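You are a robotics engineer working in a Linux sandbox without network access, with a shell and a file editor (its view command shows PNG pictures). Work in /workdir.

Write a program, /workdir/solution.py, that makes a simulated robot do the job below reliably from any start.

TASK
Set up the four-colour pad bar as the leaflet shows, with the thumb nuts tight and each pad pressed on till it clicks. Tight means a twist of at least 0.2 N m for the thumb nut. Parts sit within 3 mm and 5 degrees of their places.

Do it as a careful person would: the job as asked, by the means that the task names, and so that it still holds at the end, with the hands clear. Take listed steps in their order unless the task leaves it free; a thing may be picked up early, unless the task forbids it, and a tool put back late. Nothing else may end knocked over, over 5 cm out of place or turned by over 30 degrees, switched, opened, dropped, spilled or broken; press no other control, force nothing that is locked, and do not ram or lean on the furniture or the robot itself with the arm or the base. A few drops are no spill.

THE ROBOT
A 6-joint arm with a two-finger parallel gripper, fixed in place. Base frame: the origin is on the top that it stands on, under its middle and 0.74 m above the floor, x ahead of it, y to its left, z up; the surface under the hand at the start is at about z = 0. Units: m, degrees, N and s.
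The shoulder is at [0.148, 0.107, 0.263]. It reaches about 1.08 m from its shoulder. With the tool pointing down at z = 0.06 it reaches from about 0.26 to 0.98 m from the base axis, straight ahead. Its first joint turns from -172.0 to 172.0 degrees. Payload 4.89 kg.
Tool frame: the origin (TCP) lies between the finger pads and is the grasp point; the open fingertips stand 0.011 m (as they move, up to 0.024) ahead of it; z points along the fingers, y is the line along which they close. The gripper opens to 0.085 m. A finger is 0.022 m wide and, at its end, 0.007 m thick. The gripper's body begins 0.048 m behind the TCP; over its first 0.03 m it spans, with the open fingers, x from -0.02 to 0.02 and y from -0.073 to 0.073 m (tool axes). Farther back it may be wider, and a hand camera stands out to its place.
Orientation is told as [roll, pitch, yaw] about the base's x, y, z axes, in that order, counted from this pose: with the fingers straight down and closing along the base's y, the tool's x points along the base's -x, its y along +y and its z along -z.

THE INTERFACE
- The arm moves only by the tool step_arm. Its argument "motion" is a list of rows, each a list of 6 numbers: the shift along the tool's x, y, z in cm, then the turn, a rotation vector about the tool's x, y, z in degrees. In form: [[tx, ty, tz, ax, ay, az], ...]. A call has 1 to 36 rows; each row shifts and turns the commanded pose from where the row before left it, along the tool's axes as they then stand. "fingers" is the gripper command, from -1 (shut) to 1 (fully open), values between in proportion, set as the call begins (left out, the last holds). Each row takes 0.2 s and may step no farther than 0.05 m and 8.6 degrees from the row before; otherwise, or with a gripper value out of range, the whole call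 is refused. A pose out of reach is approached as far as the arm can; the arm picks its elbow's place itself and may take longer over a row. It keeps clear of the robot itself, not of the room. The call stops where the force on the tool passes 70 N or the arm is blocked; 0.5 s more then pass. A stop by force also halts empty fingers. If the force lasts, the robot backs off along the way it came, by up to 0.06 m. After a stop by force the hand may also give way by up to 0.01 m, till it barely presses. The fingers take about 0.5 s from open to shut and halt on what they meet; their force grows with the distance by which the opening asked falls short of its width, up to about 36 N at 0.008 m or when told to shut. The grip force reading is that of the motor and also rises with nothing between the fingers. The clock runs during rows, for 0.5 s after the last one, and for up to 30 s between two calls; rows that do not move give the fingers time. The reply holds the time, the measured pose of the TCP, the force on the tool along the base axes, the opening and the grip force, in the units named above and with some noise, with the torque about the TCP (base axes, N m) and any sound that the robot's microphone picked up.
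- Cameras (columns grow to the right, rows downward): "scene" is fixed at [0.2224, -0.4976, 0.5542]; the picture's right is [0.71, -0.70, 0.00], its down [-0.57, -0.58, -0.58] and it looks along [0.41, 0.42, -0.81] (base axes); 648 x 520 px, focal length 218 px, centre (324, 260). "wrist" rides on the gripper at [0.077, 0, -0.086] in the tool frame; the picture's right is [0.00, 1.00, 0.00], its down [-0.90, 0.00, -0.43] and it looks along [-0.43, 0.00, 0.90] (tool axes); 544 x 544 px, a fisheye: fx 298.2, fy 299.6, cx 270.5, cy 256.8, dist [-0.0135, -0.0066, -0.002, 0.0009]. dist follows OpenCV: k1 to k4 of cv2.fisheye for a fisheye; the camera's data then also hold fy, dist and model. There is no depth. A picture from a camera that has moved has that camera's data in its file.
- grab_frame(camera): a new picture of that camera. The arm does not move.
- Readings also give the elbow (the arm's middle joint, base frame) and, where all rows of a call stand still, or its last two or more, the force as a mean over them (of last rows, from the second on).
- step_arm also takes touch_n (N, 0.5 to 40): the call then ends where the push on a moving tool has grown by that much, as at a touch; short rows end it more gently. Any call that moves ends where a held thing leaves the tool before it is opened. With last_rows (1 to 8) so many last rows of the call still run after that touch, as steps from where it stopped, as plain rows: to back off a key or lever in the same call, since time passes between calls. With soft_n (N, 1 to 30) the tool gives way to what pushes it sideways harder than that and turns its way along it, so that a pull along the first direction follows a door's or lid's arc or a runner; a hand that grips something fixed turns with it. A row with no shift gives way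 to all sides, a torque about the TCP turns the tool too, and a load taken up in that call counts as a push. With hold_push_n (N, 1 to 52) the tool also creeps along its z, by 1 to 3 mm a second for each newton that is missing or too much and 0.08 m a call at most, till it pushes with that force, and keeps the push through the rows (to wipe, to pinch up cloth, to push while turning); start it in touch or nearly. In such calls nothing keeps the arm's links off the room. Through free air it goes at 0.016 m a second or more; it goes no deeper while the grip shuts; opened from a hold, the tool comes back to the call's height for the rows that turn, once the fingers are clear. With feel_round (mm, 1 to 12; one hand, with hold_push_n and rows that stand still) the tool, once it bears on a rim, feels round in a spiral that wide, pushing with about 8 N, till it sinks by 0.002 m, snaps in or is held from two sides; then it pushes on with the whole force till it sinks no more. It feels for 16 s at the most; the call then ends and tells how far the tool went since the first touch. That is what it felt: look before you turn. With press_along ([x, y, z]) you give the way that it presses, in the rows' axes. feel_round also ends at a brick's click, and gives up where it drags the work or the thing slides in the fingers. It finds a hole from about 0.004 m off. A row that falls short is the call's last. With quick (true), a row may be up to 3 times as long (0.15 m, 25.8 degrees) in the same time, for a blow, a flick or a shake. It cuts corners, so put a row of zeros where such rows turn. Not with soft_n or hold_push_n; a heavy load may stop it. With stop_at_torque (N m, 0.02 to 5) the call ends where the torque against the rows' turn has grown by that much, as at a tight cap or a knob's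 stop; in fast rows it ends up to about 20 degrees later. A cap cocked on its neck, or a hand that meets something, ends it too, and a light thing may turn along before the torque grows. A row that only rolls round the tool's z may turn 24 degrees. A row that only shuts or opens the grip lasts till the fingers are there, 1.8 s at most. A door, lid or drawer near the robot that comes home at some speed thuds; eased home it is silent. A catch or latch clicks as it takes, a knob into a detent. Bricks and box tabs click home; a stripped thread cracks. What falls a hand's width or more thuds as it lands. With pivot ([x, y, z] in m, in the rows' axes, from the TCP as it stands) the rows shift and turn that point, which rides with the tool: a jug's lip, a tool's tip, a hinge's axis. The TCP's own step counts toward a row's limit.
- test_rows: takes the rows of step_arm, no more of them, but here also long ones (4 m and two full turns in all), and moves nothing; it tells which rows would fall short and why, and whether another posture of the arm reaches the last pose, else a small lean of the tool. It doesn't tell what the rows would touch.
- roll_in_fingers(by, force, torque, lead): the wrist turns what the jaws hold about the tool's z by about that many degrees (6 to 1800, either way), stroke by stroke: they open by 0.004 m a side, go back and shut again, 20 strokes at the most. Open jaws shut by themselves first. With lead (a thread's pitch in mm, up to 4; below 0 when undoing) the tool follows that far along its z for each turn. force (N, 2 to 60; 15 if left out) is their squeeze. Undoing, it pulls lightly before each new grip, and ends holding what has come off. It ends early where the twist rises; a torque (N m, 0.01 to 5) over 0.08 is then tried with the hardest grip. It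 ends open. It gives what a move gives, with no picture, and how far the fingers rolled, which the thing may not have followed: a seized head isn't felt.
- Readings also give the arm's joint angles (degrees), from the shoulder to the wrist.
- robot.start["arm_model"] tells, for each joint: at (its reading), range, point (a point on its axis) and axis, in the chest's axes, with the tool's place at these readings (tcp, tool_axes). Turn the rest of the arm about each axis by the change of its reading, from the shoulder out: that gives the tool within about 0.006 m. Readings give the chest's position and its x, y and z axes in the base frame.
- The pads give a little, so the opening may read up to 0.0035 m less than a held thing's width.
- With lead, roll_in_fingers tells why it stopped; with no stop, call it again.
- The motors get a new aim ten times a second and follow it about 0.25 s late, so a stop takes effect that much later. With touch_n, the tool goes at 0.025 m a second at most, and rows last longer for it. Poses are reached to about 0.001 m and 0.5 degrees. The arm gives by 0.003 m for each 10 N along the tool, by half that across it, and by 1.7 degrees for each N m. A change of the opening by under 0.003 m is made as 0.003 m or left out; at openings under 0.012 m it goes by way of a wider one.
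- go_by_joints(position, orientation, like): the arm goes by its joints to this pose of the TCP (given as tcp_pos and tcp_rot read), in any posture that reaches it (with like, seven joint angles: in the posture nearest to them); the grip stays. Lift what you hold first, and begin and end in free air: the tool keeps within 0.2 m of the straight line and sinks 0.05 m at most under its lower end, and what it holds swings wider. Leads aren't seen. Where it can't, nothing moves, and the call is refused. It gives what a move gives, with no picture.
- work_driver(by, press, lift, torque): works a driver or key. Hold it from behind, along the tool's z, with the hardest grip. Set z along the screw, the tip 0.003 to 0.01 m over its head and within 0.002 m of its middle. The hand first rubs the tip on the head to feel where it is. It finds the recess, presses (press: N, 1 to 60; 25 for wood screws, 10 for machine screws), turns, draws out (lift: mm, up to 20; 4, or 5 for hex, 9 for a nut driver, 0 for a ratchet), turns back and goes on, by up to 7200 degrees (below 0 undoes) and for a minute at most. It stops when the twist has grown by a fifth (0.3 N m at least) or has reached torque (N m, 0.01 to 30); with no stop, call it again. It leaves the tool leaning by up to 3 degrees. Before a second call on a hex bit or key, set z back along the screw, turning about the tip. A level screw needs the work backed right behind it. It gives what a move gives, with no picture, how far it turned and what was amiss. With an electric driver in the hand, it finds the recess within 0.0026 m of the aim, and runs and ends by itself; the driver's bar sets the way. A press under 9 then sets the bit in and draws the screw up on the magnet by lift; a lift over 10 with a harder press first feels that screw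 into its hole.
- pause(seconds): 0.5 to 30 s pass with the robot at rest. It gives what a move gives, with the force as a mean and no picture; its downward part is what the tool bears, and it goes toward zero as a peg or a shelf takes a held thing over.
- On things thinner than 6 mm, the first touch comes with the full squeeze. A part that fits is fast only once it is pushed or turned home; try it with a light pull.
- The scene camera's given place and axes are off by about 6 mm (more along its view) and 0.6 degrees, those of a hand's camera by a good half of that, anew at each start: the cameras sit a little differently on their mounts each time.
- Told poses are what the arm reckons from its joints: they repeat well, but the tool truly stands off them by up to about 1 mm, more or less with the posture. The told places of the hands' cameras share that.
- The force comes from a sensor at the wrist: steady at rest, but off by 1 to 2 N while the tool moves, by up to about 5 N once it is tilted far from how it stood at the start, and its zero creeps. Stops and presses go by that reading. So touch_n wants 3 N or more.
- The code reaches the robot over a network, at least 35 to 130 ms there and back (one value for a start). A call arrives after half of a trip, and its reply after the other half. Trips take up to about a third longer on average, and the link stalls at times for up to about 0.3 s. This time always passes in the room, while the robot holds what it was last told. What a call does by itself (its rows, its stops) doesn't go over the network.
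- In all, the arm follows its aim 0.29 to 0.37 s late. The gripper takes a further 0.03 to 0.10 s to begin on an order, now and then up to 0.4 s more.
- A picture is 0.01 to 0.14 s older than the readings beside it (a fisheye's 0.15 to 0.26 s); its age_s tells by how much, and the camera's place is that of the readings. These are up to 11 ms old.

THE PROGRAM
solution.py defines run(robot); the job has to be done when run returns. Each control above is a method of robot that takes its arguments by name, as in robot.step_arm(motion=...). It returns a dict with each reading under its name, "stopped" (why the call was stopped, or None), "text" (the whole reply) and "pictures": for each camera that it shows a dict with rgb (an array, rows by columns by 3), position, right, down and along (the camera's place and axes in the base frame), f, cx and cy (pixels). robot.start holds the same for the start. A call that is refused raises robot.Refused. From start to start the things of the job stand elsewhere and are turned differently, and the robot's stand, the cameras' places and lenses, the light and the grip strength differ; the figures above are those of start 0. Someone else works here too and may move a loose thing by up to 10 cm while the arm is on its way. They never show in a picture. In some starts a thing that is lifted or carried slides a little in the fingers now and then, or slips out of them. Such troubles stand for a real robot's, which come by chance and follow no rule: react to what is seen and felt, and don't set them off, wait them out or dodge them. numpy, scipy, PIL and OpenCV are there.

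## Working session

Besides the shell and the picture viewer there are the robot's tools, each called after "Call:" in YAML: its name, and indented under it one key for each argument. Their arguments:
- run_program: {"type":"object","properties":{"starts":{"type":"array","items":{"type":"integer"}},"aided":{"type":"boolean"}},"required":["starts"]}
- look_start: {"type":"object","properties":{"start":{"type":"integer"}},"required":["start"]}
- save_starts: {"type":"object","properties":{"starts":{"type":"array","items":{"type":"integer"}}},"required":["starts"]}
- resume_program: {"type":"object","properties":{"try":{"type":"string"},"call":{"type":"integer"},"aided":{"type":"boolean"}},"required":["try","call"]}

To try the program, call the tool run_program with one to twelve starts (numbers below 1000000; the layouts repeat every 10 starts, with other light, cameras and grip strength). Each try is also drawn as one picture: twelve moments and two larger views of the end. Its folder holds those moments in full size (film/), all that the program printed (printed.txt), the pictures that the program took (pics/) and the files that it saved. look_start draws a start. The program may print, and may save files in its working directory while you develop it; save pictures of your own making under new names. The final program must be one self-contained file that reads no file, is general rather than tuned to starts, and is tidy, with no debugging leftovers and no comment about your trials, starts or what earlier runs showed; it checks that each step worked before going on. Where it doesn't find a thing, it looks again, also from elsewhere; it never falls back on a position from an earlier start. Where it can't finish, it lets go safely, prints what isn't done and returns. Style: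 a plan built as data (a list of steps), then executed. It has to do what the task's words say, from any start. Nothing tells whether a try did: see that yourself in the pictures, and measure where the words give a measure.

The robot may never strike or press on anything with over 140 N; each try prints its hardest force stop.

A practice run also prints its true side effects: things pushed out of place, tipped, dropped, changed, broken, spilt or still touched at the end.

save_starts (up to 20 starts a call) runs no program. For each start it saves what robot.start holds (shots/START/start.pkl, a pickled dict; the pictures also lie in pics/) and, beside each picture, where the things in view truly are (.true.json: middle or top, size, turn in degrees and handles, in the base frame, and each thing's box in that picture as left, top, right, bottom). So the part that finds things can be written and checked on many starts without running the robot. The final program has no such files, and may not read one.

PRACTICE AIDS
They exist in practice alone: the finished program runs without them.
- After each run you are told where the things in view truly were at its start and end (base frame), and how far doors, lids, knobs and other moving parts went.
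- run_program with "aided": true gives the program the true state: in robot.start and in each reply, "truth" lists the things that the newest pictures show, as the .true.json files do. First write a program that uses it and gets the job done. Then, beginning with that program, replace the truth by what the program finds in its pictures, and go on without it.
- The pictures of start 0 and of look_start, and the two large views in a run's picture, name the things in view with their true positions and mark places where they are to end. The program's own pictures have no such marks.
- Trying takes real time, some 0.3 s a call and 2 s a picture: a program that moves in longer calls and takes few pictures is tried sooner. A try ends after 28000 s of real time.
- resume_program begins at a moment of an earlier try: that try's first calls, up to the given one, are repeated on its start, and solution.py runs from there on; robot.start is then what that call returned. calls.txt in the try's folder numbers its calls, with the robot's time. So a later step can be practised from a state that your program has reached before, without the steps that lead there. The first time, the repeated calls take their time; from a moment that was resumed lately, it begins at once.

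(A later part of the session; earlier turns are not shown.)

```bash
cd /workdir; cat src/h_handle.py
```

```text
# ---------------------------------------------------------------- ways to take a part

Grip = namedtuple("Grip", "tool width opening frame cost")  # frame: level under the part when that is set down
FINGER_HALF, LEAST_CLEARANCE, SQUEEZE, PINCH_HEIGHT = 0.011, 0.0015, 0.012, 0.007
SLANTS = (0, 10, -10, 20, -20, 30, -28, 40, 50)
SETTLING_LEANS = (0, 14, 28, 45)  # let go at these, a part drops on to its foot
UPSIDE_DOWN, ELBOW_ROOM = 125, 0.24


def finger_pose(frame, width, spot, floor, tilt):
    """The tool pose that pinches a spot at some height over a level frame, with the fingers just clear of a floor.

    The camera is toward the frame's x, and a tilt above zero raises it.
    """
    sine, cosine = abs(np.sin(np.radians(tilt))), np.cos(np.radians(tilt))
    inset = min((spot - floor) / (sine + cosine), FINGER_HALF)
    aside = (FINGER_HALF - inset) * min(abs(tilt) / 45, 1)
    depth = (spot - floor - (FINGER_HALF - aside) * sine) / cosine
    pinch = frame @ shift(z=spot) @ turn(x=180) @ turn(y=tilt)
    return pinch @ shift(np.sign(tilt) * aside, 0, depth - tip_reach(width))


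def strain(tool):
    """How much a pose is to be avoided for being near the end of the arm's range."""
    stand = posture(tool)
    return abs(stand.spin) / 400 + 30 * max(stand.stretch - 0.77, 0) + 20 * max(0.33 - stand.radius, 0)


def wide_and_narrow(tool, width, frame, cost):
    return [Grip(tool, width, width + 0.016, frame, cost), Grip(tool, width, width + 0.007, frame, cost + 1)]


def grips(part, tilts=(0,), slides=(0, 0.012, -0.012)):
    """The ways to take a part that stands, the best first: at some tilts and, on a plate, slid from its middle."""
    shape, found = part.shape, []
    facings, slides = ((0, 180), slides) if shape.is_plate else (range(0, 360, 15), (0,))
    is_thick = shape.is_plate and shape.height > 0.01
    floors = (NUT_COLLAR,) if shape is NUT else (0.0015, 0.0075) if is_thick else (0.0015,)
    for facing, slide, floor, tilt in product(facings, slides, floors, tilts):
        frame = part.pose @ shift(slide) @ turn(z=facing)
        tool = finger_pose(frame, shape.width, max(PINCH_HEIGHT, floor + 0.004), floor, tilt)
        if in_reach(tool):
            cost = abs(tilt) / 15 + 60 * abs(slide) + 200 * floor + 0.5 * (shape.is_plate and facing > 0) + strain(tool)
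            found += wide_and_narrow(tool, shape.width, part.pose, cost)
    return sorted(found, key=lambda grip: grip.cost)


def hinge(part):
    """The level line about which a part leans."""
    return toward(heading(part.pose[:, 2]) - 90)


def pinches(part):
    """Frames on a part whose y is a fairly level line for the fingers to close on, each with the part's width there."""
    shape, pose = part.shape, part.pose
    if shape.is_plate:
        lines = [((x, 0, z), pose[:3, axis], width) for x in (0, 0.02, -0.02)
                 for axis, z, width in ((1, PINCH_HEIGHT, shape.width), (2, shape.height / 2, shape.height))]
    else:
        spot = (0, 0, 0.005 if lean(pose) > UPSIDE_DOWN else PINCH_HEIGHT)
        lines = [(spot, apply(turn(*pose[:3, 2] * angle), hinge(part)), shape.width) for angle in range(-90, 90, 30)]
        lines.append((shape.middle, pose[:3, 2], shape.height))
    return [(frame_at(apply(pose, spot), side * line, -UP), width)
            for spot, line, width in lines for side in (1, -1) if abs(line[2]) < 0.45]


def tipping_grips(part, leans):
    """The ways to take a part that does not stand and to set it down at one of some leans, the best first."""
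    tables, found = [], []
    for rank, angle in enumerate(leans):
        table = frame_at(part.middle, hinge(part), apply(turn(*hinge(part) * angle), part.pose[:3, 2]))
        tables.append((table @ shift(z=lowest(inv(table), part.corners)), rank ** 2 / 2))
    tilts, asides, depths = range(-56, 57, 7), (0, 0.0065, -0.0065), (0.009, 0.004)
    for (pinch, width), tilt, aside, depth in product(pinches(part), tilts, asides, depths):
        tool = pinch @ turn(y=tilt) @ shift(aside, 0, depth - tip_reach(width))
        fingers, rest, _ = hand_model(round(1000 * width) + 12)
        if lowest(tool, fingers) > 0.001 and in_reach(tool):
            cost = abs(tilt) / 30 + 50 * abs(aside) - 60 * depth + strain(tool)
            cost += 3 * abs(pinch[2, 1]) + 30 * apart(pinch[:3, 3], part.middle)
            for table, extra in tables:
                final = inv(table) @ tool
                if final[2, 2] < -0.45 and lowest(final, fingers) > 0.001 and lowest(final, rest) > 0.012:
                    found += wide_and_narrow(tool, width, table, cost + extra + 1 + final[2, 2])
                    break
    return sorted(found, key=lambda grip: grip.cost)


def righting_grips(part):
    """The grips that stand a part up or, if it is upside down, lay it on its side."""
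    return tipping_grips(part, (90, 100) if lean(part.pose) > UPSIDE_DOWN else SETTLING_LEANS)


def presses(plate_part):
    """The ways to set the shut fingertips on the middle of a plate, the best first: aslant, with the arm not folded."""
    top = apply(plate_part.pose, [0, 0, plate_part.shape.height])
    found = []
    for bearing, tilt, spin in product(range(0, 360, 20), (15, 25, 35, 45, 55, 62), (90, -90)):
        tool = turn(z=heading(top - SHOULDER) + bearing) @ turn(y=-tilt) @ turn(z=spin) @ turn(x=180)
        tips = apply(tool, hand_model(0)[0])
        tool = placed(tool, top - tips[tips[:, 2] < tips[:, 2].min() + 1e-4].mean(0))
        if in_reach(tool):
            cost = tilt / 15 + strain(tool) + 40 * max(0.42 - posture(tool).radius, 0)
            found.append(Grip(tool, 0.0, 0.0, plate_part.pose, cost))
    return sorted(found, key=lambda grip: grip.cost)


def clear_grips(part, candidates, things):
    """Those grips that keep clear of other things; those with room and an open view of the part are moved forward."""
    waiting = []
    for grip in candidates:
        while waiting and waiting[0].cost <= grip.cost:
            yield waiting.pop(0)
        room = clearance(grip.tool, grip.opening, things)
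        if room > LEAST_CLEARANCE:
            unseen = hidden(apply(grip.tool, CAMERA_MOUNT[:3, 3]), part.corners, things).mean()
            waiting.append(grip._replace(cost=grip.cost + 300 * max(0.008 - room, 0) + 5 * unseen))
            waiting.sort(key=lambda other: other.cost)
    yield from waiting


def hover(tool, part):
    return raised(tool, part.corners[:, 2].max() + 0.035)


def room_around(part, things):
    """How near a part comes to other things."""
    skin = apply(part.pose, part.shape.skin)
    return min([0.05] + [thing.distance(skin) for thing in things
                         if apart(thing.middle, part.middle) < thing.shape.radius + part.shape.radius + 0.05])


def at_rest(part):
    """A part as it settles when it is let go on the table."""
    if lean(part.pose) < max(SETTLING_LEANS) + 5:
        return part.upright()
    return Thing(part.shape, raised(part.pose, -part.corners[:, 2].min()))


def is_handy(part, things):
    """Whether there is ample room to take a part from straight above or, if it does not stand, to right it."""
    candidates = grips(part, slides=(0,)) if part.stands else righting_grips(part)[:4]
    return any(strain(grip.tool) < 0.38 and clearance(grip.tool, grip.opening, things) > 0.008 for grip in candidates)


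def awkwardness(part):
    return abs(apart(part.middle, SHOULDER) - 0.58)


# ---------------------------------------------------------------- taking and moving parts

class Handler:
    """Picks, carries and sets down loose parts."""

    def __init__(self, arm, bench):
        self.arm, self.bench = arm, bench
        self.load = None  # the held part, in the tool's frame
        self.width = None  # its width between the fingers
        self.footings = None  # frames, in the load's own, to lay on the table: as is meant, and as it lay before
        self.sighted = None  # where the picture taken at the grip put it, and how well it fitted
        self.spoilt = []  # tool poses that the arm has set out for in vain

    def feasible(self, part, candidates):
        """Those grips that are clear and that the arm can get to, the best first."""
        fresh = [grip for grip in candidates if all(differ(grip.tool, tool, 0.005, 8) for tool in self.spoilt)]
        tried = []
        for grip in clear_grips(part, fresh, self.bench.things(part)):
            if all(differ(grip.tool, tool, 0.03, 8) for tool in tried):
                tried.append(grip.tool)
                if self.bench.route(hover(grip.tool, part), None, grip.opening, [grip.tool]):
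                    yield grip

    def choose(self, part, candidates):
        return next(self.feasible(part, candidates), None)

    def approach(self, part, grip):
        """Looks at a part from just above and gives the tool's pose for the grip, as the part now lies."""
        bench, on_part, tool = self.bench, inv(part.pose) @ grip.tool, grip.tool
        for _ in range(3):
            aim = tool
            self.spoilt.append(aim)
            bench.travel(hover(aim, part), opening=grip.opening)
            self.spoilt.pop()
            view = bench.view()
            bench.update(view, part)
            if not bench.confirm(view, part):
                keep_picture(view, [part], "gone")
                bench.doubt(part)
            elif part.shape.is_plate:
                part.pose = right_way_round([view], part).pose
            keep_picture(view, [part], "look")
            tool = part.pose @ on_part
            if part not in bench.loose or norm(turn_between(aim, tool)) > 30:
                raise Setback(f"the {part.shape.name} does not lie as it was thought to")
            if clearance(tool, grip.opening, bench.things(part)) < LEAST_CLEARANCE / 3 or not in_reach(tool):
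                raise Setback(f"the way to the {part.shape.name} is not clear")
            if not differ(tool, aim, 0.008, 10):
                break
        return tool

    def pick(self, part, grip):
        """Takes a part, measures how it sits in the fingers and lifts it a little."""
        arm, bench, shape = self.arm, self.bench, part.shape
        self.width, self.footings = grip.width, inv(part.pose) @ [grip.frame, shift(*part.middle[:2])]
        tool = self.approach(part, grip)
        height = part.corners[:, 2].max() + 0.008
        arm.go(raised(tool, height))
        if arm.feel_down(height, 5) > 0.002:
            self.spoilt.append(tool)
            bench.doubt(part)
            raise Setback(f"the fingers met something on the way to the {shape.name}")
        arm.fingers(grip.width - SQUEEZE)
        view = bench.view()
        seen, support = bench.refit(view, part)
        keep_picture(view, [seen], "grip")
        note("gripped", (inv(view.tool) @ seen.pose - inv(tool) @ part.pose)[:3, 3] * 1000, support, likeness(view, seen, view.open), arm.gap)
        if not self.holds(shape) or part.stands and support < 0.45:
            arm.fingers(grip.opening)
            bench.doubt(part)
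            raise Setback(f"the fingers did not shut on the {shape.name} as they should")
        bench.loose.remove(part)
        self.load = Thing(shape, inv(view.tool) @ (seen if part.stands else part).pose)
        self.sighted = self.sight(view, self.load.pose)
        arm.go(raised(arm.pose, 0.02))

    def holds(self, shape):
        return -(0.009 if shape.kind == "pad" else 0.0045) < self.arm.gap - self.width < 0.002

    def sight(self, view, guess, sideways=0.0):
        """The pose in the tool's frame, near a guess, that fits a picture of the held part best, and how well.

        A part slides downward and turns about the line on which the fingers close; seldom does it go sideways.
        """
        shape = self.load.shape
        freedom = (sideways, 0.0003, 0.005, 0, 0.5 if shape is NUT else 5, 0)
        seen, support = fit([view], Thing(shape, view.tool @ guess), (5, 3, 2, 2), freedom=freedom, axes=view.tool)
        return inv(view.tool) @ seen.pose, support

    def check_load(self):
        """Measures how far the held part has slid in the fingers and takes that into account; tells whether it has."""
        load, (before, support_before) = self.load, self.sighted
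        if not self.holds(load.shape):
            raise Setback(f"the {load.shape.name} has slipped out")
        view = self.bench.view()
        pose, support = self.sight(view, before)
        if support < 0.85 * support_before:
            slides = product((0, 0.004, 0.008, 0.013, 0.018), (0, -7, 7))
            fits = [self.sight(view, nudge(before, (0, 0, z, 0, pitch, 0))) for z, pitch in slides]
            pose, support = best_fit([(pose, support + 0.05), *fits])
            pose, support = best_fit([(pose, support + 0.1), self.sight(view, pose, 0.005)])
        keep_picture(view, [Thing(load.shape, view.tool @ pose)], "hand")
        note("in hand", (pose - before)[:3, 3] * 1000, turn_between(before, pose), support, support_before, self.arm.gap)
        slid = differ(pose, before, 0.001, 1.0) and support > 0.6 * support_before
        if slid:
            note("SLID")
            load.pose, self.sighted = pose @ inv(before) @ load.pose, (pose, support_before)
        return slid

    def release(self):
        """Opens the fingers a little; gives the part as it was left."""
        part = Thing(self.load.shape, self.arm.pose @ self.load.pose)
        self.load = None
        self.arm.fingers(self.width + 0.012)
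        return part

    def free_spots(self, shun):
        """Roomy places on the table that the arm reaches with ease: well apart, near the hand, far from some parts."""
        def trouble(spot):
            crowding = sum(max(ELBOW_ROOM + 0.05 - apart(spot, part.middle), 0) for part in shun)
            return apart(spot, self.arm.pose[:3, 3]) + 10 * crowding

        bench, given = self.bench, []
        spots = bench.places[::4, ::4].reshape(-1, 3)
        spots = spots[abs(norm((spots - SHOULDER)[:, :2], axis=1) - 0.6) < 0.2]
        spots = spots[bench.inside_table(spots).ravel() > 0.07]
        for room, spot in product((0.07, 0.052), sorted(spots, key=trouble)):
            if all(apart(spot, other) > 0.05 for other in given):
                if min(thing.distance([spot + 0.003 * UP], 0.1) for thing in bench.things()) > room:
                    given.append(spot)
                    yield spot

    def restings(self, shun):
        """Tool poses that set the load on a free spot: as is meant and handy or, failing that, as it lay before."""
        bench, load = self.bench, self.load
        for footing, choosy in zip(self.footings, (True, False)):
            for spot in islice(self.free_spots(shun), 20):
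                tools = (shift(*spot) @ turn(z=angle) @ inv(load.pose @ footing) for angle in range(0, 360, 20))
                clear = (tool for tool in sorted(filter(in_reach, tools), key=strain)
                         if clearance(tool, self.width + 0.012, bench.things(), load) > (0.008 if choosy else 0.001)
                         and (not choosy or is_handy(at_rest(Thing(load.shape, tool @ load.pose)), bench.things())))
                reached = (tool for tool in islice(clear, 3) if bench.route(raised(tool, 0.065), load, beyond=[tool]))
                yield from islice(reached, 1)

    def set_down(self, shun=()):
        """Puts the load on a free spot of the table."""
        arm, bench = self.arm, self.bench
        for tool in islice(self.restings(shun), 3):
            bench.travel(raised(tool, 0.065), self.load)
            if 0.001 < arm.feel_down(0.075, 4) < 0.04:
                part = at_rest(self.release())
                arm.go(raised(arm.pose, np.ptp(part.corners[:, 2]) + 0.035))
                return bench.add(part)
            arm.go(raised(tool, 0.065))
        raise Setback(f"there is no room to put the {self.load.shape.name} down")

    def relocate(self, part, shun=()):
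        """Carries a part to a free spot, righting it on the way if possible; tells whether there was a way."""
        if part.stands:
            grip = self.choose(part, grips(part, SLANTS, (0, 0.012, -0.012, 0.024, -0.024)))
        else:
            grip = self.choose(part, righting_grips(part)) or self.choose(part, tipping_grips(part, [lean(part.pose)]))
        if not grip:
            return False
        note("RELOCATE", part.shape.name, part.middle, "lean", lean(part.pose), "to", lean(inv(grip.frame) @ part.pose), "tilt", lean(grip.tool), grip.cost)
        self.pick(part, grip)
        self.set_down(shun)
        return True

    def drag_ways(self, part):
        """Straight ways over the table on which a plate gets to where it is easy to grip, the best first.

        The arm is sure to be free toward the bar, so a way that ends in that quarter is worth some more length.
        """
        bench, things, ways = self.bench, self.bench.things(part), []
        room, inside = room_around(part, things), min(bench.inside_table(part.middle) - 0.005, 0.06)
        for angle in range(0, 360, 15):
            for length in np.arange(0.01, 0.32, 0.01):
                moved = Thing(part.shape, shift(*toward(angle) * length) @ part.pose)
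                if room_around(moved, things) < min(room - 0.0003, 0.008) or bench.inside_table(moved.middle) < inside:
                    break
                if awkwardness(moved) < 0.27 and is_handy(moved.upright(), things):
                    bearing = wrap(heading(moved.middle - SHOULDER) - heading(bench.bar.middle - SHOULDER))
                    aside = max(abs(bearing) - 25, 0)
                    ways.append((length + 0.02 * aside, toward(angle) * length))
                    if not aside:
                        break
        return [move for _, move in sorted(ways, key=lambda pair: pair[0])]

    def plan_drag(self, part):
        """A way to press on a plate and a move that suit each other, or None."""
        bench, things, moves = self.bench, self.bench.things(part), self.drag_ways(part)[:12]
        for press in islice(self.feasible(part, presses(part)), 20 if moves else 0):
            for move in moves:
                path = [shift(*move * share) @ press.tool for share in np.linspace(0.2, 1, 5)]
                if all(in_reach(tool) and clearance(tool, 0, things) > 0.004 for tool in path):
                    if bench.route(hover(press.tool, part), beyond=[press.tool, path[-1], raised(path[-1], 0.05)]):
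                        return press, move
        return None

    def drag(self, part):
        """Draws a plate over the table under the fingertips; tells whether there was a way."""
        arm, plan = self.arm, self.plan_drag(part)
        if not plan:
            return False
        press, move = plan
        note("DRAG", part.shape.name, part.middle, move, "tilt", lean(press.tool))
        arm.go(raised(self.approach(part, press), 0.015))
        if abs(arm.feel_down(0.025, 4) - 0.01) > 0.005:
            raise Setback(f"the fingertips did not come to rest on the {part.shape.name}")
        start = arm.pose
        arm.press(8, [start] * 3 + way(start, shift(*move) @ start, 0.012))
        part.pose = shift(*(arm.pose - start)[:2, 3]) @ part.pose
        arm.go(raised(arm.pose, 0.05))
        return True

    def bring_in(self, part):
        """Gets a part a step nearer to where it can be gripped from straight above; tells whether there was a way."""
        return self.relocate(part) or part.shape.is_plate and self.drag(part)

    def make_room(self, part):
        """Carries off a neighbour that hems a part in, those toward the arm first; tells whether there was a way."""
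        before = part.middle + 0.06 * toward(heading(SHOULDER - part.middle))
        others = sorted(self.bench.loose, key=lambda other: apart(other.middle, before))
        return any(self.relocate(other, [part]) for other in others
                   if other is not part and apart(other.middle, part.middle) < ELBOW_ROOM)

    def obtain(self, shape, suits):
        """Takes a part of some shape from straight above, in a grip that suits."""
        bench = self.bench
        for _ in range(6):
            parts = sorted(bench.parts(shape), key=awkwardness)
            choices = [(self.choose(part, [grip for grip in grips(part) if suits(part, grip)]), part)
                       for part in parts if part.stands]
            choices = [choice for choice in choices if choice[0]]
            if choices:
                grip, part = min(choices, key=lambda choice: choice[0].cost + apart(choice[1].middle, bench.bar.middle))
                return self.pick(part, grip)
            if not any(map(self.bring_in, parts)) and not self.make_room(parts[0]):
                bench.doubt(parts[0])
                break
        raise Setback(f"there is no way to grip the {shape.name}")
```

```bash
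cd /workdir; cat src/i_mount.py
```

```text
# ---------------------------------------------------------------- putting parts on the bar

# seat: the part's pose on its carrier, which is the station unless a shape is named.
# entry and rest: the heights over its seat at which it meets its stud or peg and at which it lies when let go.
Step = namedtuple("Step", "shape colour carrier seat entry rest fasten")
NUT_TORQUE, LEAST_TORQUE, THREAD_START, PAD_CATCH = 0.3, 0.23, 0.0073, 0.0015
OFFSETS = [0.0005 * k ** 0.5 * toward(137.5 * k) for k in (0, *range(21))]  # an even spiral
ON_STUD = (0.0001, 0.0003, 0.005, 0, 0, 1)  # how free a fitted part's pose is
SWINGS = (0, 0.8, -0.8, 1.6, -1.6, 0, 2.4, -2.4)


class Fitter:
    """Carries out the steps of the plan."""

    def __init__(self, arm, bench):
        self.arm, self.bench, self.handler = arm, bench, Handler(arm, bench)

    def carry_out(self, step):
        """Does what is left to do of a step and checks the outcome."""
        bench, key = self.bench, (step.shape, step.colour)
        if key not in bench.fitted:
            self.set_on(step)
        if step.fasten:
            self.inspect(step)
            step.fasten(self, step)
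        height = self.inspect(step)
        if height > 0.0025:
            if not step.fasten:
                bench.loose.append(Thing(step.shape, raised(bench.fitted.pop(key).pose, height)))
            raise Setback(f"the {step.shape.name} is not down on its seat")

    def seat(self, step):
        if step.carrier:
            return self.bench.fitted[step.carrier, step.colour].pose @ step.seat
        return self.bench.stations[step.colour] @ step.seat

    def over(self, step, height):
        """The tool with its open fingertips at a height over a seat, closing across the holder, the wrist at ease."""
        seat = self.seat(step)
        position = apply(seat, [0, 0, height + tip_reach(step.shape.width)])
        return min((pointing_down(position, heading(seat[:, 0]) + angle) for angle in (0, 180)), key=strain)

    def set_on(self, step):
        """Takes a step's part, carries it over its place and lets it down on its stud or peg."""
        bench, handler, seat = self.bench, self.handler, self.seat(step)
        is_round = not step.shape.is_plate
        handler.obtain(step.shape, lambda part, grip: is_round or in_reach(seat @ inv(part.pose) @ grip.tool))
        if is_round:
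            seat = seat @ turn(z=heading(self.over(step, 0)[:, 0]) - heading((seat @ inv(handler.load.pose))[:, 0]))
        bench.travel(raised(seat @ inv(handler.load.pose), step.entry + 0.025), handler.load)
        self.arm.heard = ""
        try:
            self.lower(step, seat)
        except Setback:
            if handler.holds(step.shape):  # otherwise it may have dropped into place, which a look will tell
                raise
        bench.fitted[step.shape, step.colour] = handler.release()

    def lower(self, step, seat):
        """Lowers the load till it rests, feeling for the stud or peg and then, by turning a plate, for the pin."""
        arm, handler = self.arm, self.handler
        offsets, swings = cycle(OFFSETS), cycle(SWINGS)
        offset, swing, left = next(offsets), 0, step.entry + 0.021
        handler.check_load()
        for _ in range(len(OFFSETS) + 4):
            aim = shift(*offset) @ seat @ shift(STUD_X) @ turn(z=swing) @ shift(-STUD_X)
            arm.go(raised(aim @ inv(handler.load.pose), left + 0.004))
            entered = left < step.entry - 0.004
            left = arm.feel_down((arm.pose @ handler.load.pose - aim)[2, 3] + 0.003, 8 if entered else 4) - 0.003
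            note("left", left * 1000, "of", step.entry * 1000, "off", (arm.reading @ handler.load.pose - seat)[:2, 3] * 1000, swing, arm.force)
            if handler.check_load():
                left = (arm.pose @ handler.load.pose - aim)[2, 3]
            if left < step.rest + 0.0015:
                return
            if left > step.entry + 0.007:
                break
            if step.shape.is_plate and left < step.entry - 0.008:
                swing = next(swings)
            else:
                offset = next(offsets)
        raise Setback(f"the {step.shape.name} does not go on")

    def inspect(self, step):
        """Looks at a part on the bar and tells how far it stands above its seat. Notes how the holder under it lies."""
        arm, bench, shape, seat = self.arm, self.bench, step.shape, self.seat(step)
        part, above = bench.fitted[shape, step.colour], self.over(step, shape.height + 0.035)
        if apart(arm.pose[:3, 3], above[:3, 3]) < 0.03:
            above = placed(arm.pose, [*arm.pose[:2, 3], above[2, 3]])
        bench.travel(above, opening=shape.width + 0.016)
        view, others = bench.view(), bench.known(part)
        guesses = (Thing(shape, raised(seat, height)) for height in (0, 0.004, 0.008))
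        seen, support = best_fit(fit([view], guess, (4, 3, 2, 2), others=others, freedom=ON_STUD) for guess in guesses)
        keep_picture(view, [seen], "set")
        note("inspect", (inv(seat) @ seen.pose)[:3, 3] * 1000, support, filled(view, seen))
        if support < 0.45 or filled(view, seen) < 0.7:
            del bench.fitted[shape, step.colour]
            bench.lose(shape, seat[:3, 3])
            raise Setback(f"the {shape.name} is not in its place")
        part.pose = seat
        if shape is NUT:
            holder = bench.fitted[HOLDER, step.colour]
            holder.pose = fit([view], holder, (6, 4, 2, 2), others=bench.known(holder))[0].pose
            note("holder", (inv(bench.stations[step.colour]) @ holder.pose)[:2, 3] * 1000, turn_between(bench.stations[step.colour], holder.pose))
        return seen.pose[2, 3] - seat[2, 3]

    def tighten(self, step):
        """Runs a nut down its thread till the twist is reached. The fingertips are kept clear of the holder."""
        arm, opening = self.arm, NUT_WIDTH + 0.012
        start = placed(self.over(step, 0), self.bench.fitted[NUT, step.colour].pose[:3, 3])
        start[2, 3] = self.over(step, 0.0065)[2, 3]
        for _ in range(5):
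            arm.go(start, fingers=finger_command(opening))
            stop = arm.roll(by=900, lead=THREAD_MM, torque=NUT_TORQUE)
            note("sank", (start - arm.pose)[2, 3] * 1000, arm.reply.get("fingers rolled"), stop)
            if stop:
                twist = re.search(r"about ([\d.]+) N m", stop)
                if "torque asked for" in stop or twist and float(twist[1]) >= LEAST_TORQUE:
                    return
                break
        raise Setback("the nut does not get tight")

    def press_home(self, step):
        """Presses on a pad's crown with the shut fingers until it clicks."""
        arm, pad_on = self.arm, self.bench.fitted[step.shape, step.colour]
        crown = placed(self.over(step, 0), apply(pad_on.pose, [0, 0, step.shape.height + tip_reach(0)]))
        arm.go(raised(arm.pose, crown[2, 3] + 0.012 - arm.pose[2, 3]))
        arm.go(raised(crown, 0.006), fingers=finger_command(0))
        for force in (28, 38):
            if "snap" not in arm.heard:
                arm.feel_down(0.03, force, 0.0012)
                note("pushed", force, (arm.pose - crown)[2, 3] * 1000, arm.heard)
        arm.go(raised(crown, 0.02))
        if "snap" not in arm.heard:
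            raise Setback(f"the {step.shape.name} has not clicked")

    def back_off(self):
        """Opens fingers that hold no known part and rises clear of the table."""
        arm, handler = self.arm, self.handler
        if handler.load and not handler.holds(handler.load.shape):
            self.bench.lose(handler.load.shape, arm.pose[:3, 3])
            handler.load = None
        if not handler.load and arm.reply["grasp_force"] > 3 and arm.gap > 0.004:
            arm.fingers(arm.gap + 0.012)
        if arm.pose[2, 3] < 0.12:
            arm.follow(way(arm.pose, raised(arm.pose, min(0.12 - arm.pose[2, 3], 0.06))))

    def free_hand(self):
        """Leaves the hand empty and high above the bar, whatever it was last doing."""
        self.back_off()
        if self.handler.load:
            self.handler.set_down()
        if self.bench.bar:
            self.bench.look_down(self.bench.bar.middle + 0.2 * UP, heading(self.arm.pose[:, 0]))

    def let_go(self):
        """As a last resort, lowers the load on to whatever is under it and leaves it there."""
        arm = self.arm
        if self.handler.load:
            arm.feel_down(arm.pose[2, 3], 4)
            self.handler.release()
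        arm.follow(way(arm.pose, raised(arm.pose, 0.08)))
```

Call:
run_program:
  starts: [50,51,52,53,54,55,56,57,58,59]

```text
start 50: the program ran to its end; ended at 1303 s after 491 calls; force stops 0; side effects: none; picture: runs/031_start50/film.png
truly, at the start (base frame, m): spacer block middle [0.359, -0.168, 0.004], turned -139.0 degrees; pad holder middle [0.586, -0.753, 0.009], turned -54.0 degrees; spacer block middle [0.19, -0.323, 0.01], turned -162.0 degrees; pad holder middle [0.698, -0.443, 0.009], turned -148.0 degrees; spacer block middle [0.212, -0.19, 0.006], turned -68.0 degrees; pad holder middle [0.725, -0.794, 0.009], turned 158.0 degrees; spacer block middle [0.292, -0.256, 0.008], turned 138.0 degrees; pad holder middle [0.698, -0.642, 0.009], turned 94.0 degrees; thumb nut middle [0.363, -0.535, 0.007], turned -11.0 degrees; silicone pad middle [0.473, -0.325, 0.02], turned 4.0 degrees; thumb nut middle [0.522, -0.385, 0.007], turned 141.0 degrees; silicone pad middle [0.311, -0.625, 0.022], turned -145.0 degrees; thumb nut middle [0.418, -0.607, 0.007], turned 137.0 degrees; silicone pad middle [0.248, -0.543, 0.026], turned -43.0 degrees; thumb nut middle [0.436, -0.551, 0.007], turned 36.0 degrees; silicone pad middle [0.571, -0.578, 0.024], turned 42.0 degrees
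truly, at the end (base frame, m): spacer block middle [0.341, -0.333, 0.028], turned -45.0 degrees; pad holder middle [0.457, -0.449, 0.045], turned -45.0 degrees; spacer block middle [0.399, -0.392, 0.034], turned -45.0 degrees; pad holder middle [0.341, -0.333, 0.041], turned -45.0 degrees; spacer block middle [0.457, -0.449, 0.03], turned -45.0 degrees; pad holder middle [0.515, -0.507, 0.049], turned -45.0 degrees; spacer block middle [0.515, -0.508, 0.032], turned -45.0 degrees; pad holder middle [0.399, -0.391, 0.053], turned -45.0 degrees; thumb nut middle [0.318, -0.356, 0.048], turned -95.0 degrees; silicone pad middle [0.358, -0.316, 0.07], turned 164.0 degrees; thumb nut middle [0.434, -0.472, 0.052], turned 87.0 degrees; silicone pad middle [0.415, -0.374, 0.076], turned 154.0 degrees; thumb nut middle [0.376, -0.414, 0.06], turned 42.0 degrees; silicone pad middle [0.473, -0.432, 0.072], turned -91.0 degrees; thumb nut middle [0.492, -0.53, 0.056], turned -2.0 degrees; silicone pad middle [0.532, -0.491, 0.074], turned -38.0 degrees
The pad bar is set up: every nut is tight and every pad has clicked.

start 51: the program ran to its end; ended at 1369 s after 515 calls; force stops 0; side effects: none; picture: runs/031_start51/film.png
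truly, at the start (base frame, m): spacer block middle [0.364, -0.13, 0.004], turned 71.0 degrees; pad holder middle [0.897, -0.19, 0.009], turned 60.0 degrees; spacer block middle [0.421, -0.283, 0.01], turned -50.0 degrees; pad holder middle [1.028, -0.227, 0.009], turned 0.0 degrees; spacer block middle [0.229, -0.023, 0.006], turned -25.0 degrees; pad holder middle [0.618, -0.192, 0.009], turned 87.0 degrees; spacer block middle [0.229, -0.25, 0.008], turned -4.0 degrees; pad holder middle [0.94, -0.019, 0.009], turned 144.0 degrees; thumb nut middle [0.55, -0.296, 0.007], turned -87.0 degrees; silicone pad middle [0.736, -0.296, 0.02], turned -75.0 degrees; thumb nut middle [0.748, -0.198, 0.007], turned 59.0 degrees; silicone pad middle [0.807, -0.051, 0.022], turned -104.0 degrees; thumb nut middle [0.64, -0.349, 0.007], turned -86.0 degrees; silicone pad middle [0.617, -0.274, 0.026], turned -44.0 degrees; thumb nut middle [0.63, -0.02, 0.007], turned 16.0 degrees; silicone pad middle [0.418, 0.003, 0.024], turned -151.0 degrees
truly, at the end (base frame, m): spacer block middle [0.477, -0.094, 0.028], turned 0.0 degrees; pad holder middle [0.559, -0.094, 0.053], turned 0.0 degrees; spacer block middle [0.559, -0.094, 0.034], turned 0.0 degrees; pad holder middle [0.723, -0.094, 0.049], turned 0.0 degrees; spacer block middle [0.641, -0.095, 0.03], turned 0.0 degrees; pad holder middle [0.642, -0.094, 0.045], turned 0.0 degrees; spacer block middle [0.723, -0.094, 0.032], turned 0.0 degrees; pad holder middle [0.477, -0.094, 0.041], turned 0.0 degrees; thumb nut middle [0.559, -0.127, 0.06], turned -159.0 degrees; silicone pad middle [0.477, -0.071, 0.07], turned -145.0 degrees; thumb nut middle [0.477, -0.127, 0.048], turned -35.0 degrees; silicone pad middle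 [0.559, -0.07, 0.076], turned 160.0 degrees; thumb nut middle [0.641, -0.127, 0.052], turned -155.0 degrees; silicone pad middle [0.642, -0.071, 0.072], turned -104.0 degrees; thumb nut middle [0.723, -0.127, 0.056], turned -12.0 degrees; silicone pad middle [0.723, -0.07, 0.074], turned 162.0 degrees
The pad bar is set up: every nut is tight and every pad has clicked.

start 52: the program ran to its end; ended at 1417 s after 558 calls; force stops 0; side effects: none; picture: runs/031_start52/film.png
truly, at the start (base frame, m): spacer block middle [0.284, -0.164, 0.004], turned -82.0 degrees; pad holder middle [0.76, -0.19, 0.009], turned 179.0 degrees; spacer block middle [0.462, -0.255, 0.01], turned -52.0 degrees; pad holder middle [0.861, -0.008, 0.009], turned -179.0 degrees; spacer block middle [0.272, -0.028, 0.006], turned 3.0 degrees; pad holder middle [0.654, -0.169, 0.009], turned 39.0 degrees; spacer block middle [0.331, -0.28, 0.008], turned 21.0 degrees; pad holder middle [0.996, -0.113, 0.009], turned -82.0 degrees; thumb nut middle [0.398, 0.111, 0.007], turned -20.0 degrees; silicone pad middle [0.841, -0.133, 0.02], turned 132.0 degrees; thumb nut middle [0.319, 0.069, 0.007], turned -92.0 degrees; silicone pad middle [0.459, -0.157, 0.022], turned 166.0 degrees; thumb nut middle [0.393, 0.031, 0.007], turned -155.0 degrees; silicone pad middle [0.354, -0.034, 0.026], turned 157.0 degrees; thumb nut middle [0.972, -0.281, 0.007], turned 105.0 degrees; silicone pad middle [0.619, -0.286, 0.024], turned 44.0 degrees
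truly, at the end (base frame, m): spacer block middle [0.478, -0.044, 0.028], turned 0.0 degrees; pad holder middle [0.478, -0.045, 0.041], turned 0.0 degrees; spacer block middle [0.56, -0.044, 0.034], turned 0.0 degrees; pad holder middle [0.559, -0.044, 0.053], turned 0.0 degrees; spacer block middle [0.641, -0.044, 0.03], turned 0.0 degrees; pad holder middle [0.641, -0.045, 0.045], turned 0.0 degrees; spacer block middle [0.723, -0.044, 0.032], turned 0.0 degrees; pad holder middle [0.723, -0.044, 0.049], turned 0.0 degrees; thumb nut middle [0.559, -0.077, 0.06], turned -138.0 degrees; silicone pad middle [0.478, -0.021, 0.07], turned -172.0 degrees; thumb nut middle [0.641, -0.077, 0.052], turned 144.0 degrees; silicone pad middle [0.559, -0.021, 0.076], turned 124.0 degrees; thumb nut middle [0.477, -0.077, 0.048], turned 118.0 degrees; silicone pad middle [0.641, -0.021, 0.072], turned 107.0 degrees; thumb nut middle [0.723, -0.077, 0.056], turned 9.0 degrees; silicone pad middle [0.723, -0.021, 0.074], turned -4.0 degrees
The pad bar is set up: every nut is tight and every pad has clicked.

start 53: the program ran to its end; ended at 658 s after 737 calls; force stops 0; side effects: none; picture: runs/031_start53/film.png
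truly, at the start (base frame, m): spacer block middle [0.259, -0.196, 0.004], turned 14.0 degrees; pad holder middle [0.455, -0.703, 0.009], turned -151.0 degrees; spacer block middle [-0.04, -0.258, 0.01], turned -50.0 degrees; pad holder middle [0.631, -0.781, 0.009], turned 119.0 degrees; spacer block middle [0.136, -0.421, 0.006], turned -79.0 degrees; pad holder middle [0.593, -0.61, 0.009], turned 21.0 degrees; spacer block middle [0.132, -0.566, 0.008], turned -151.0 degrees; pad holder middle [0.367, -0.597, 0.009], turned 6.0 degrees; thumb nut middle [0.196, -0.271, 0.007], turned -72.0 degrees; silicone pad middle [0.206, -0.511, 0.02], turned -76.0 degrees; thumb nut middle [0.276, -0.666, 0.007], turned -6.0 degrees; silicone pad middle [0.383, -0.739, 0.022], turned 150.0 degrees; thumb nut middle [0.307, -0.709, 0.007], turned -4.0 degrees; silicone pad middle [0.387, -0.339, 0.026], turned -167.0 degrees; thumb nut middle [0.006, -0.388, 0.007], turned 117.0 degrees; silicone pad middle [0.408, -0.824, 0.024], turned 26.0 degrees
truly, at the end (base frame, m): spacer block middle [0.271, -0.334, 0.028], turned -45.0 degrees; pad holder middle [0.455, -0.703, 0.009], turned -151.0 degrees; spacer block middle [-0.04, -0.258, 0.01], turned -50.0 degrees; pad holder middle [0.631, -0.781, 0.009], turned 119.0 degrees; spacer block middle [0.197, -0.422, 0.006], turned -170.0 degrees; pad holder middle [0.593, -0.61, 0.009], turned 21.0 degrees; spacer block middle [0.132, -0.566, 0.008], turned -151.0 degrees; pad holder middle [0.367, -0.597, 0.009], turned 6.0 degrees; thumb nut middle [0.498, -0.621, 0.007], turned -68.0 degrees; silicone pad middle [0.206, -0.511, 0.02], turned -76.0 degrees; thumb nut middle [0.276, -0.666, 0.007], turned -6.0 degrees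; silicone pad middle [0.383, -0.739, 0.022], turned 150.0 degrees; thumb nut middle [0.307, -0.709, 0.007], turned -4.0 degrees; silicone pad middle [0.387, -0.339, 0.026], turned -167.0 degrees; thumb nut middle [0.278, -0.541, 0.007], turned 94.0 degrees; silicone pad middle [0.408, -0.824, 0.024], turned 26.0 degrees
Stopped, because there is no way to grip the red spacer. Not done: the spacer of the red station, the spacer of the blue station, the spacer of the yellow station, the holder of the green station, the holder of the red station, the holder of the blue station, the holder of the yellow station, the nut of the green station, the nut of the red station, the nut of the blue station, the nut of the yellow station, the pad of the green station, the pad of the red station, the pad of the blue station, the pad of the yellow station.

start 54: the program ran to its end; ended at 1427 s after 546 calls; force stops 0; side effects: none; picture: runs/031_start54/film.png
truly, at the start (base frame, m): spacer block middle [0.555, 0.021, 0.004], turned -33.0 degrees; pad holder middle [0.673, -0.341, 0.009], turned 100.0 degrees; spacer block middle [0.22, -0.303, 0.01], turned 44.0 degrees; pad holder middle [0.844, -0.334, 0.009], turned 74.0 degrees; spacer block middle [0.384, -0.107, 0.006], turned 3.0 degrees; pad holder middle [1.061, -0.197, 0.009], turned -32.0 degrees; spacer block middle [0.474, -0.253, 0.008], turned -159.0 degrees; pad holder middle [0.833, -0.023, 0.009], turned 112.0 degrees; thumb nut middle [0.388, -0.212, 0.007], turned 156.0 degrees; silicone pad middle [0.836, -0.225, 0.02], turned -153.0 degrees; thumb nut middle [0.453, 0.049, 0.007], turned -34.0 degrees; silicone pad middle [0.945, -0.287, 0.022], turned -157.0 degrees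; thumb nut middle [0.564, -0.268, 0.007], turned -79.0 degrees; silicone pad middle [0.269, -0.129, 0.026], turned 1.0 degrees; thumb nut middle [0.431, -0.001, 0.007], turned -81.0 degrees; silicone pad middle [0.627, -0.211, 0.024], turned -92.0 degrees
truly, at the end (base frame, m): spacer block middle [0.477, -0.094, 0.028], turned 0.0 degrees; pad holder middle [0.559, -0.094, 0.053], turned 0.0 degrees; spacer block middle [0.559, -0.094, 0.034], turned 0.0 degrees; pad holder middle [0.641, -0.094, 0.045], turned 0.0 degrees; spacer block middle [0.641, -0.094, 0.03], turned 0.0 degrees; pad holder middle [0.724, -0.094, 0.049], turned 0.0 degrees; spacer block middle [0.723, -0.094, 0.032], turned 0.0 degrees; pad holder middle [0.477, -0.094, 0.041], turned 0.0 degrees; thumb nut middle [0.559, -0.127, 0.06], turned 86.0 degrees; silicone pad middle [0.477, -0.07, 0.07], turned 175.0 degrees; thumb nut middle [0.641, -0.127, 0.052], turned -168.0 degrees; silicone pad middle [0.559, -0.071, 0.076], turned 144.0 degrees; thumb nut middle [0.477, -0.127, 0.048], turned -156.0 degrees; silicone pad middle [0.641, -0.07, 0.072], turned -32.0 degrees; thumb nut middle [0.723, -0.127, 0.056], turned -140.0 degrees; silicone pad middle [0.724, -0.07, 0.074], turned -152.0 degrees
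The pad bar is set up: every nut is tight and every pad has clicked.

start 55: the program ran to its end; ended at 1322 s after 518 calls; force stops 0; side effects: none; picture: runs/031_start55/film.png
truly, at the start (base frame, m): spacer block middle [0.089, 0.347, 0.004], turned 114.0 degrees; pad holder middle [0.222, 0.652, 0.009], turned -95.0 degrees; spacer block middle [0.329, 0.453, 0.01], turned -146.0 degrees; pad holder middle [0.164, 0.945, 0.009], turned 143.0 degrees; spacer block middle [0.072, 0.251, 0.006], turned 58.0 degrees; pad holder middle [0.041, 0.841, 0.009], turned -127.0 degrees; spacer block middle [0.239, 0.28, 0.008], turned -9.0 degrees; pad holder middle [0.286, 0.875, 0.009], turned 106.0 degrees; thumb nut middle [0.009, 0.478, 0.007], turned 120.0 degrees; silicone pad middle [0.201, 0.556, 0.02], turned -81.0 degrees; thumb nut middle [0.016, 0.644, 0.007], turned 144.0 degrees; silicone pad middle [0.182, 0.763, 0.022], turned -98.0 degrees; thumb nut middle [0.243, 0.719, 0.007], turned 133.0 degrees; silicone pad middle [0.201, 0.422, 0.026], turned 14.0 degrees; thumb nut middle [0.296, 0.557, 0.007], turned -44.0 degrees; silicone pad middle [0.336, 0.726, 0.024], turned 173.0 degrees
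truly, at the end (base frame, m): spacer block middle [0.095, 0.477, 0.028], turned 90.0 degrees; pad holder middle [0.094, 0.478, 0.041], turned 90.0 degrees; spacer block middle [0.094, 0.559, 0.034], turned 90.0 degrees; pad holder middle [0.094, 0.723, 0.049], turned 90.0 degrees; spacer block middle [0.095, 0.642, 0.03], turned 90.0 degrees; pad holder middle [0.095, 0.56, 0.053], turned 90.0 degrees; spacer block middle [0.095, 0.723, 0.032], turned 90.0 degrees; pad holder middle [0.094, 0.642, 0.045], turned 90.0 degrees; thumb nut middle [0.127, 0.723, 0.056], turned 89.0 degrees; silicone pad middle [0.071, 0.478, 0.07], turned 25.0 degrees; thumb nut middle [0.127, 0.641, 0.052], turned 116.0 degrees; silicone pad middle [0.071, 0.56, 0.076], turned -115.0 degrees; thumb nut middle [0.127, 0.477, 0.048], turned 42.0 degrees; silicone pad middle [0.071, 0.642, 0.072], turned -45.0 degrees; thumb nut middle [0.127, 0.559, 0.06], turned -117.0 degrees; silicone pad middle [0.071, 0.723, 0.074], turned 121.0 degrees
The pad bar is set up: every nut is tight and every pad has clicked.

start 56: the program ran to its end; ended at 1392 s after 543 calls; force stops 0; side effects: none; picture: runs/031_start56/film.png
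truly, at the start (base frame, m): spacer block middle [0.267, -0.266, 0.004], turned -156.0 degrees; pad holder middle [0.642, -0.302, 0.009], turned -1.0 degrees; spacer block middle [0.449, -0.232, 0.01], turned -121.0 degrees; pad holder middle [0.991, -0.212, 0.009], turned -93.0 degrees; spacer block middle [0.355, 0.091, 0.006], turned 19.0 degrees; pad holder middle [0.844, -0.229, 0.009], turned -89.0 degrees; spacer block middle [0.309, -0.138, 0.008], turned -25.0 degrees; pad holder middle [0.935, -0.001, 0.009], turned -77.0 degrees; thumb nut middle [0.546, -0.176, 0.007], turned -125.0 degrees; silicone pad middle [0.563, -0.262, 0.02], turned 18.0 degrees; thumb nut middle [0.483, -0.326, 0.007], turned -27.0 degrees; silicone pad middle [0.735, -0.326, 0.022], turned 79.0 degrees; thumb nut middle [0.364, -0.25, 0.007], turned 173.0 degrees; silicone pad middle [0.398, -0.326, 0.026], turned -4.0 degrees; thumb nut middle [0.661, -0.208, 0.007], turned 174.0 degrees; silicone pad middle [0.746, -0.194, 0.024], turned -82.0 degrees
truly, at the end (base frame, m): spacer block middle [0.477, -0.095, 0.028], turned 0.0 degrees; pad holder middle [0.641, -0.095, 0.045], turned 0.0 degrees; spacer block middle [0.559, -0.095, 0.034], turned 0.0 degrees; pad holder middle [0.723, -0.094, 0.049], turned 0.0 degrees; spacer block middle [0.641, -0.094, 0.03], turned 0.0 degrees; pad holder middle [0.477, -0.095, 0.041], turned 0.0 degrees; spacer block middle [0.724, -0.094, 0.032], turned 0.0 degrees; pad holder middle [0.559, -0.094, 0.053], turned 0.0 degrees; thumb nut middle [0.723, -0.127, 0.056], turned 41.0 degrees; silicone pad middle [0.477, -0.071, 0.07], turned -92.0 degrees; thumb nut middle [0.559, -0.127, 0.06], turned -87.0 degrees; silicone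 pad middle [0.559, -0.071, 0.076], turned 22.0 degrees; thumb nut middle [0.641, -0.127, 0.052], turned 115.0 degrees; silicone pad middle [0.641, -0.071, 0.072], turned -36.0 degrees; thumb nut middle [0.477, -0.127, 0.048], turned 88.0 degrees; silicone pad middle [0.723, -0.071, 0.074], turned -117.0 degrees
The pad bar is set up: every nut is tight and every pad has clicked.

start 57: the program ran to its end; ended at 1561 s after 736 calls; force stops 0; side effects: none; picture: runs/031_start57/film.png
truly, at the start (base frame, m): spacer block middle [0.358, 0.051, 0.004], turned 40.0 degrees; pad holder middle [0.893, -0.282, 0.009], turned -6.0 degrees; spacer block middle [0.391, -0.282, 0.01], turned -140.0 degrees; pad holder middle [1.004, -0.273, 0.009], turned -154.0 degrees; spacer block middle [0.267, -0.038, 0.006], turned -176.0 degrees; pad holder middle [0.793, -0.234, 0.009], turned -79.0 degrees; spacer block middle [0.251, -0.306, 0.008], turned 99.0 degrees; pad holder middle [0.937, -0.037, 0.009], turned 58.0 degrees; thumb nut middle [0.661, -0.195, 0.007], turned -1.0 degrees; silicone pad middle [0.57, 0.002, 0.02], turned 34.0 degrees; thumb nut middle [0.401, -0.074, 0.007], turned 66.0 degrees; silicone pad middle [0.516, -0.276, 0.022], turned 22.0 degrees; thumb nut middle [0.353, -0.177, 0.007], turned 137.0 degrees; silicone pad middle [0.47, -0.187, 0.026], turned 29.0 degrees; thumb nut middle [0.676, -0.243, 0.007], turned -27.0 degrees; silicone pad middle [0.809, -0.013, 0.024], turned -69.0 degrees
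truly, at the end (base frame, m): spacer block middle [0.477, -0.094, 0.028], turned 0.0 degrees; pad holder middle [0.559, -0.094, 0.053], turned 0.0 degrees; spacer block middle [0.559, -0.094, 0.034], turned 0.0 degrees; pad holder middle [0.723, -0.094, 0.049], turned 0.0 degrees; spacer block middle [0.641, -0.094, 0.03], turned 0.0 degrees; pad holder middle [0.477, -0.094, 0.041], turned 0.0 degrees; spacer block middle [0.723, -0.094, 0.032], turned 0.0 degrees; pad holder middle [0.641, -0.094, 0.045], turned 0.0 degrees; thumb nut middle [0.477, -0.127, 0.048], turned -70.0 degrees; silicone pad middle [0.477, -0.07, 0.07], turned 163.0 degrees; thumb nut middle [0.723, -0.127, 0.056], turned -48.0 degrees; silicone pad middle [0.559, -0.071, 0.076], turned -24.0 degrees; thumb nut middle [0.641, -0.127, 0.052], turned 73.0 degrees; silicone pad middle [0.641, -0.07, 0.072], turned -2.0 degrees; thumb nut middle [0.559, -0.127, 0.06], turned -106.0 degrees; silicone pad middle [0.723, -0.07, 0.074], turned -163.0 degrees
The pad bar is set up: every nut is tight and every pad has clicked.

start 58: the program ran to its end; ended at 1284 s after 479 calls; force stops 0; side effects: none; picture: runs/031_start58/film.png
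truly, at the start (base frame, m): spacer block middle [0.608, -0.651, 0.004], turned -47.0 degrees; pad holder middle [0.253, -0.133, 0.009], turned 124.0 degrees; spacer block middle [0.642, -0.429, 0.01], turned 59.0 degrees; pad holder middle [0.489, -0.288, 0.009], turned -133.0 degrees; spacer block middle [0.477, -0.502, 0.006], turned -146.0 degrees; pad holder middle [0.132, -0.433, 0.009], turned -149.0 degrees; spacer block middle [0.666, -0.743, 0.008], turned -38.0 degrees; pad holder middle [0.391, -0.202, 0.009], turned -28.0 degrees; thumb nut middle [0.252, -0.517, 0.007], turned -136.0 degrees; silicone pad middle [0.327, -0.314, 0.02], turned 142.0 degrees; thumb nut middle [0.465, -0.35, 0.007], turned -84.0 degrees; silicone pad middle [0.292, -0.617, 0.022], turned 154.0 degrees; thumb nut middle [0.169, -0.313, 0.007], turned -50.0 degrees; silicone pad middle [0.526, -0.427, 0.026], turned -170.0 degrees; thumb nut middle [0.35, -0.701, 0.007], turned -61.0 degrees; silicone pad middle [0.424, -0.392, 0.024], turned -132.0 degrees
truly, at the end (base frame, m): spacer block middle [0.437, -0.586, 0.028], turned 135.0 degrees; pad holder middle [0.263, -0.412, 0.049], turned 135.0 degrees; spacer block middle [0.379, -0.528, 0.034], turned 135.0 degrees; pad holder middle [0.437, -0.586, 0.041], turned 135.0 degrees; spacer block middle [0.321, -0.47, 0.03], turned 135.0 degrees; pad holder middle [0.379, -0.528, 0.053], turned 135.0 degrees; spacer block middle [0.263, -0.411, 0.032], turned 135.0 degrees; pad holder middle [0.321, -0.47, 0.045], turned 135.0 degrees; thumb nut middle [0.402, -0.505, 0.06], turned -173.0 degrees; silicone pad middle [0.421, -0.602, 0.07], turned -51.0 degrees; thumb nut middle [0.286, -0.389, 0.056], turned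 -145.0 degrees; silicone pad middle [0.362, -0.545, 0.076], turned 103.0 degrees; thumb nut middle [0.344, -0.447, 0.052], turned -111.0 degrees; silicone pad middle [0.305, -0.487, 0.072], turned 109.0 degrees; thumb nut middle [0.46, -0.563, 0.048], turned -144.0 degrees; silicone pad middle [0.246, -0.428, 0.074], turned 153.0 degrees
The pad bar is set up: every nut is tight and every pad has clicked.

start 59: the program ran to its end; ended at 1669 s after 682 calls; force stops 0; side effects: none; picture: runs/031_start59/film.png
truly, at the start (base frame, m): spacer block middle [0.323, -0.118, 0.004], turned -14.0 degrees; pad holder middle [0.801, -0.672, 0.009], turned 28.0 degrees; spacer block middle [0.225, -0.365, 0.01], turned -58.0 degrees; pad holder middle [0.658, -0.689, 0.009], turned 124.0 degrees; spacer block middle [0.408, -0.038, 0.006], turned 92.0 degrees; pad holder middle [0.761, -0.517, 0.009], turned -170.0 degrees; spacer block middle [0.181, -0.262, 0.008], turned 139.0 degrees; pad holder middle [0.613, -0.578, 0.009], turned 115.0 degrees; thumb nut middle [0.524, -0.608, 0.007], turned 141.0 degrees; silicone pad middle [0.556, -0.678, 0.02], turned -59.0 degrees; thumb nut middle [0.362, -0.327, 0.007], turned -59.0 degrees; silicone pad middle [0.642, -0.372, 0.022], turned 107.0 degrees; thumb nut middle [0.41, -0.576, 0.007], turned -156.0 degrees; silicone pad middle [0.353, -0.423, 0.026], turned 150.0 degrees; thumb nut middle [0.328, -0.554, 0.007], turned -139.0 degrees; silicone pad middle [0.467, -0.523, 0.024], turned -102.0 degrees
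truly, at the end (base frame, m): spacer block middle [0.412, -0.263, 0.028], turned -45.0 degrees; pad holder middle [0.586, -0.437, 0.049], turned -45.0 degrees; spacer block middle [0.47, -0.321, 0.034], turned -45.0 degrees; pad holder middle [0.528, -0.379, 0.045], turned -45.0 degrees; spacer block middle [0.528, -0.379, 0.03], turned -45.0 degrees; pad holder middle [0.413, -0.263, 0.041], turned -45.0 degrees; spacer block middle [0.586, -0.437, 0.032], turned -45.0 degrees; pad holder middle [0.47, -0.321, 0.053], turned -45.0 degrees; thumb nut middle [0.563, -0.46, 0.056], turned -47.0 degrees; silicone pad middle [0.429, -0.246, 0.07], turned 136.0 degrees; thumb nut middle [0.505, -0.402, 0.052], turned 101.0 degrees; silicone pad middle [0.487, -0.304, 0.076], turned 105.0 degrees; thumb nut middle [0.389, -0.286, 0.048], turned 119.0 degrees; silicone pad middle [0.545, -0.362, 0.072], turned 90.0 degrees; thumb nut middle [0.447, -0.344, 0.06], turned 133.0 degrees; silicone pad middle [0.602, -0.421, 0.074], turned -171.0 degrees
The pad bar is set up: every nut is tight and every pad has clicked.
```

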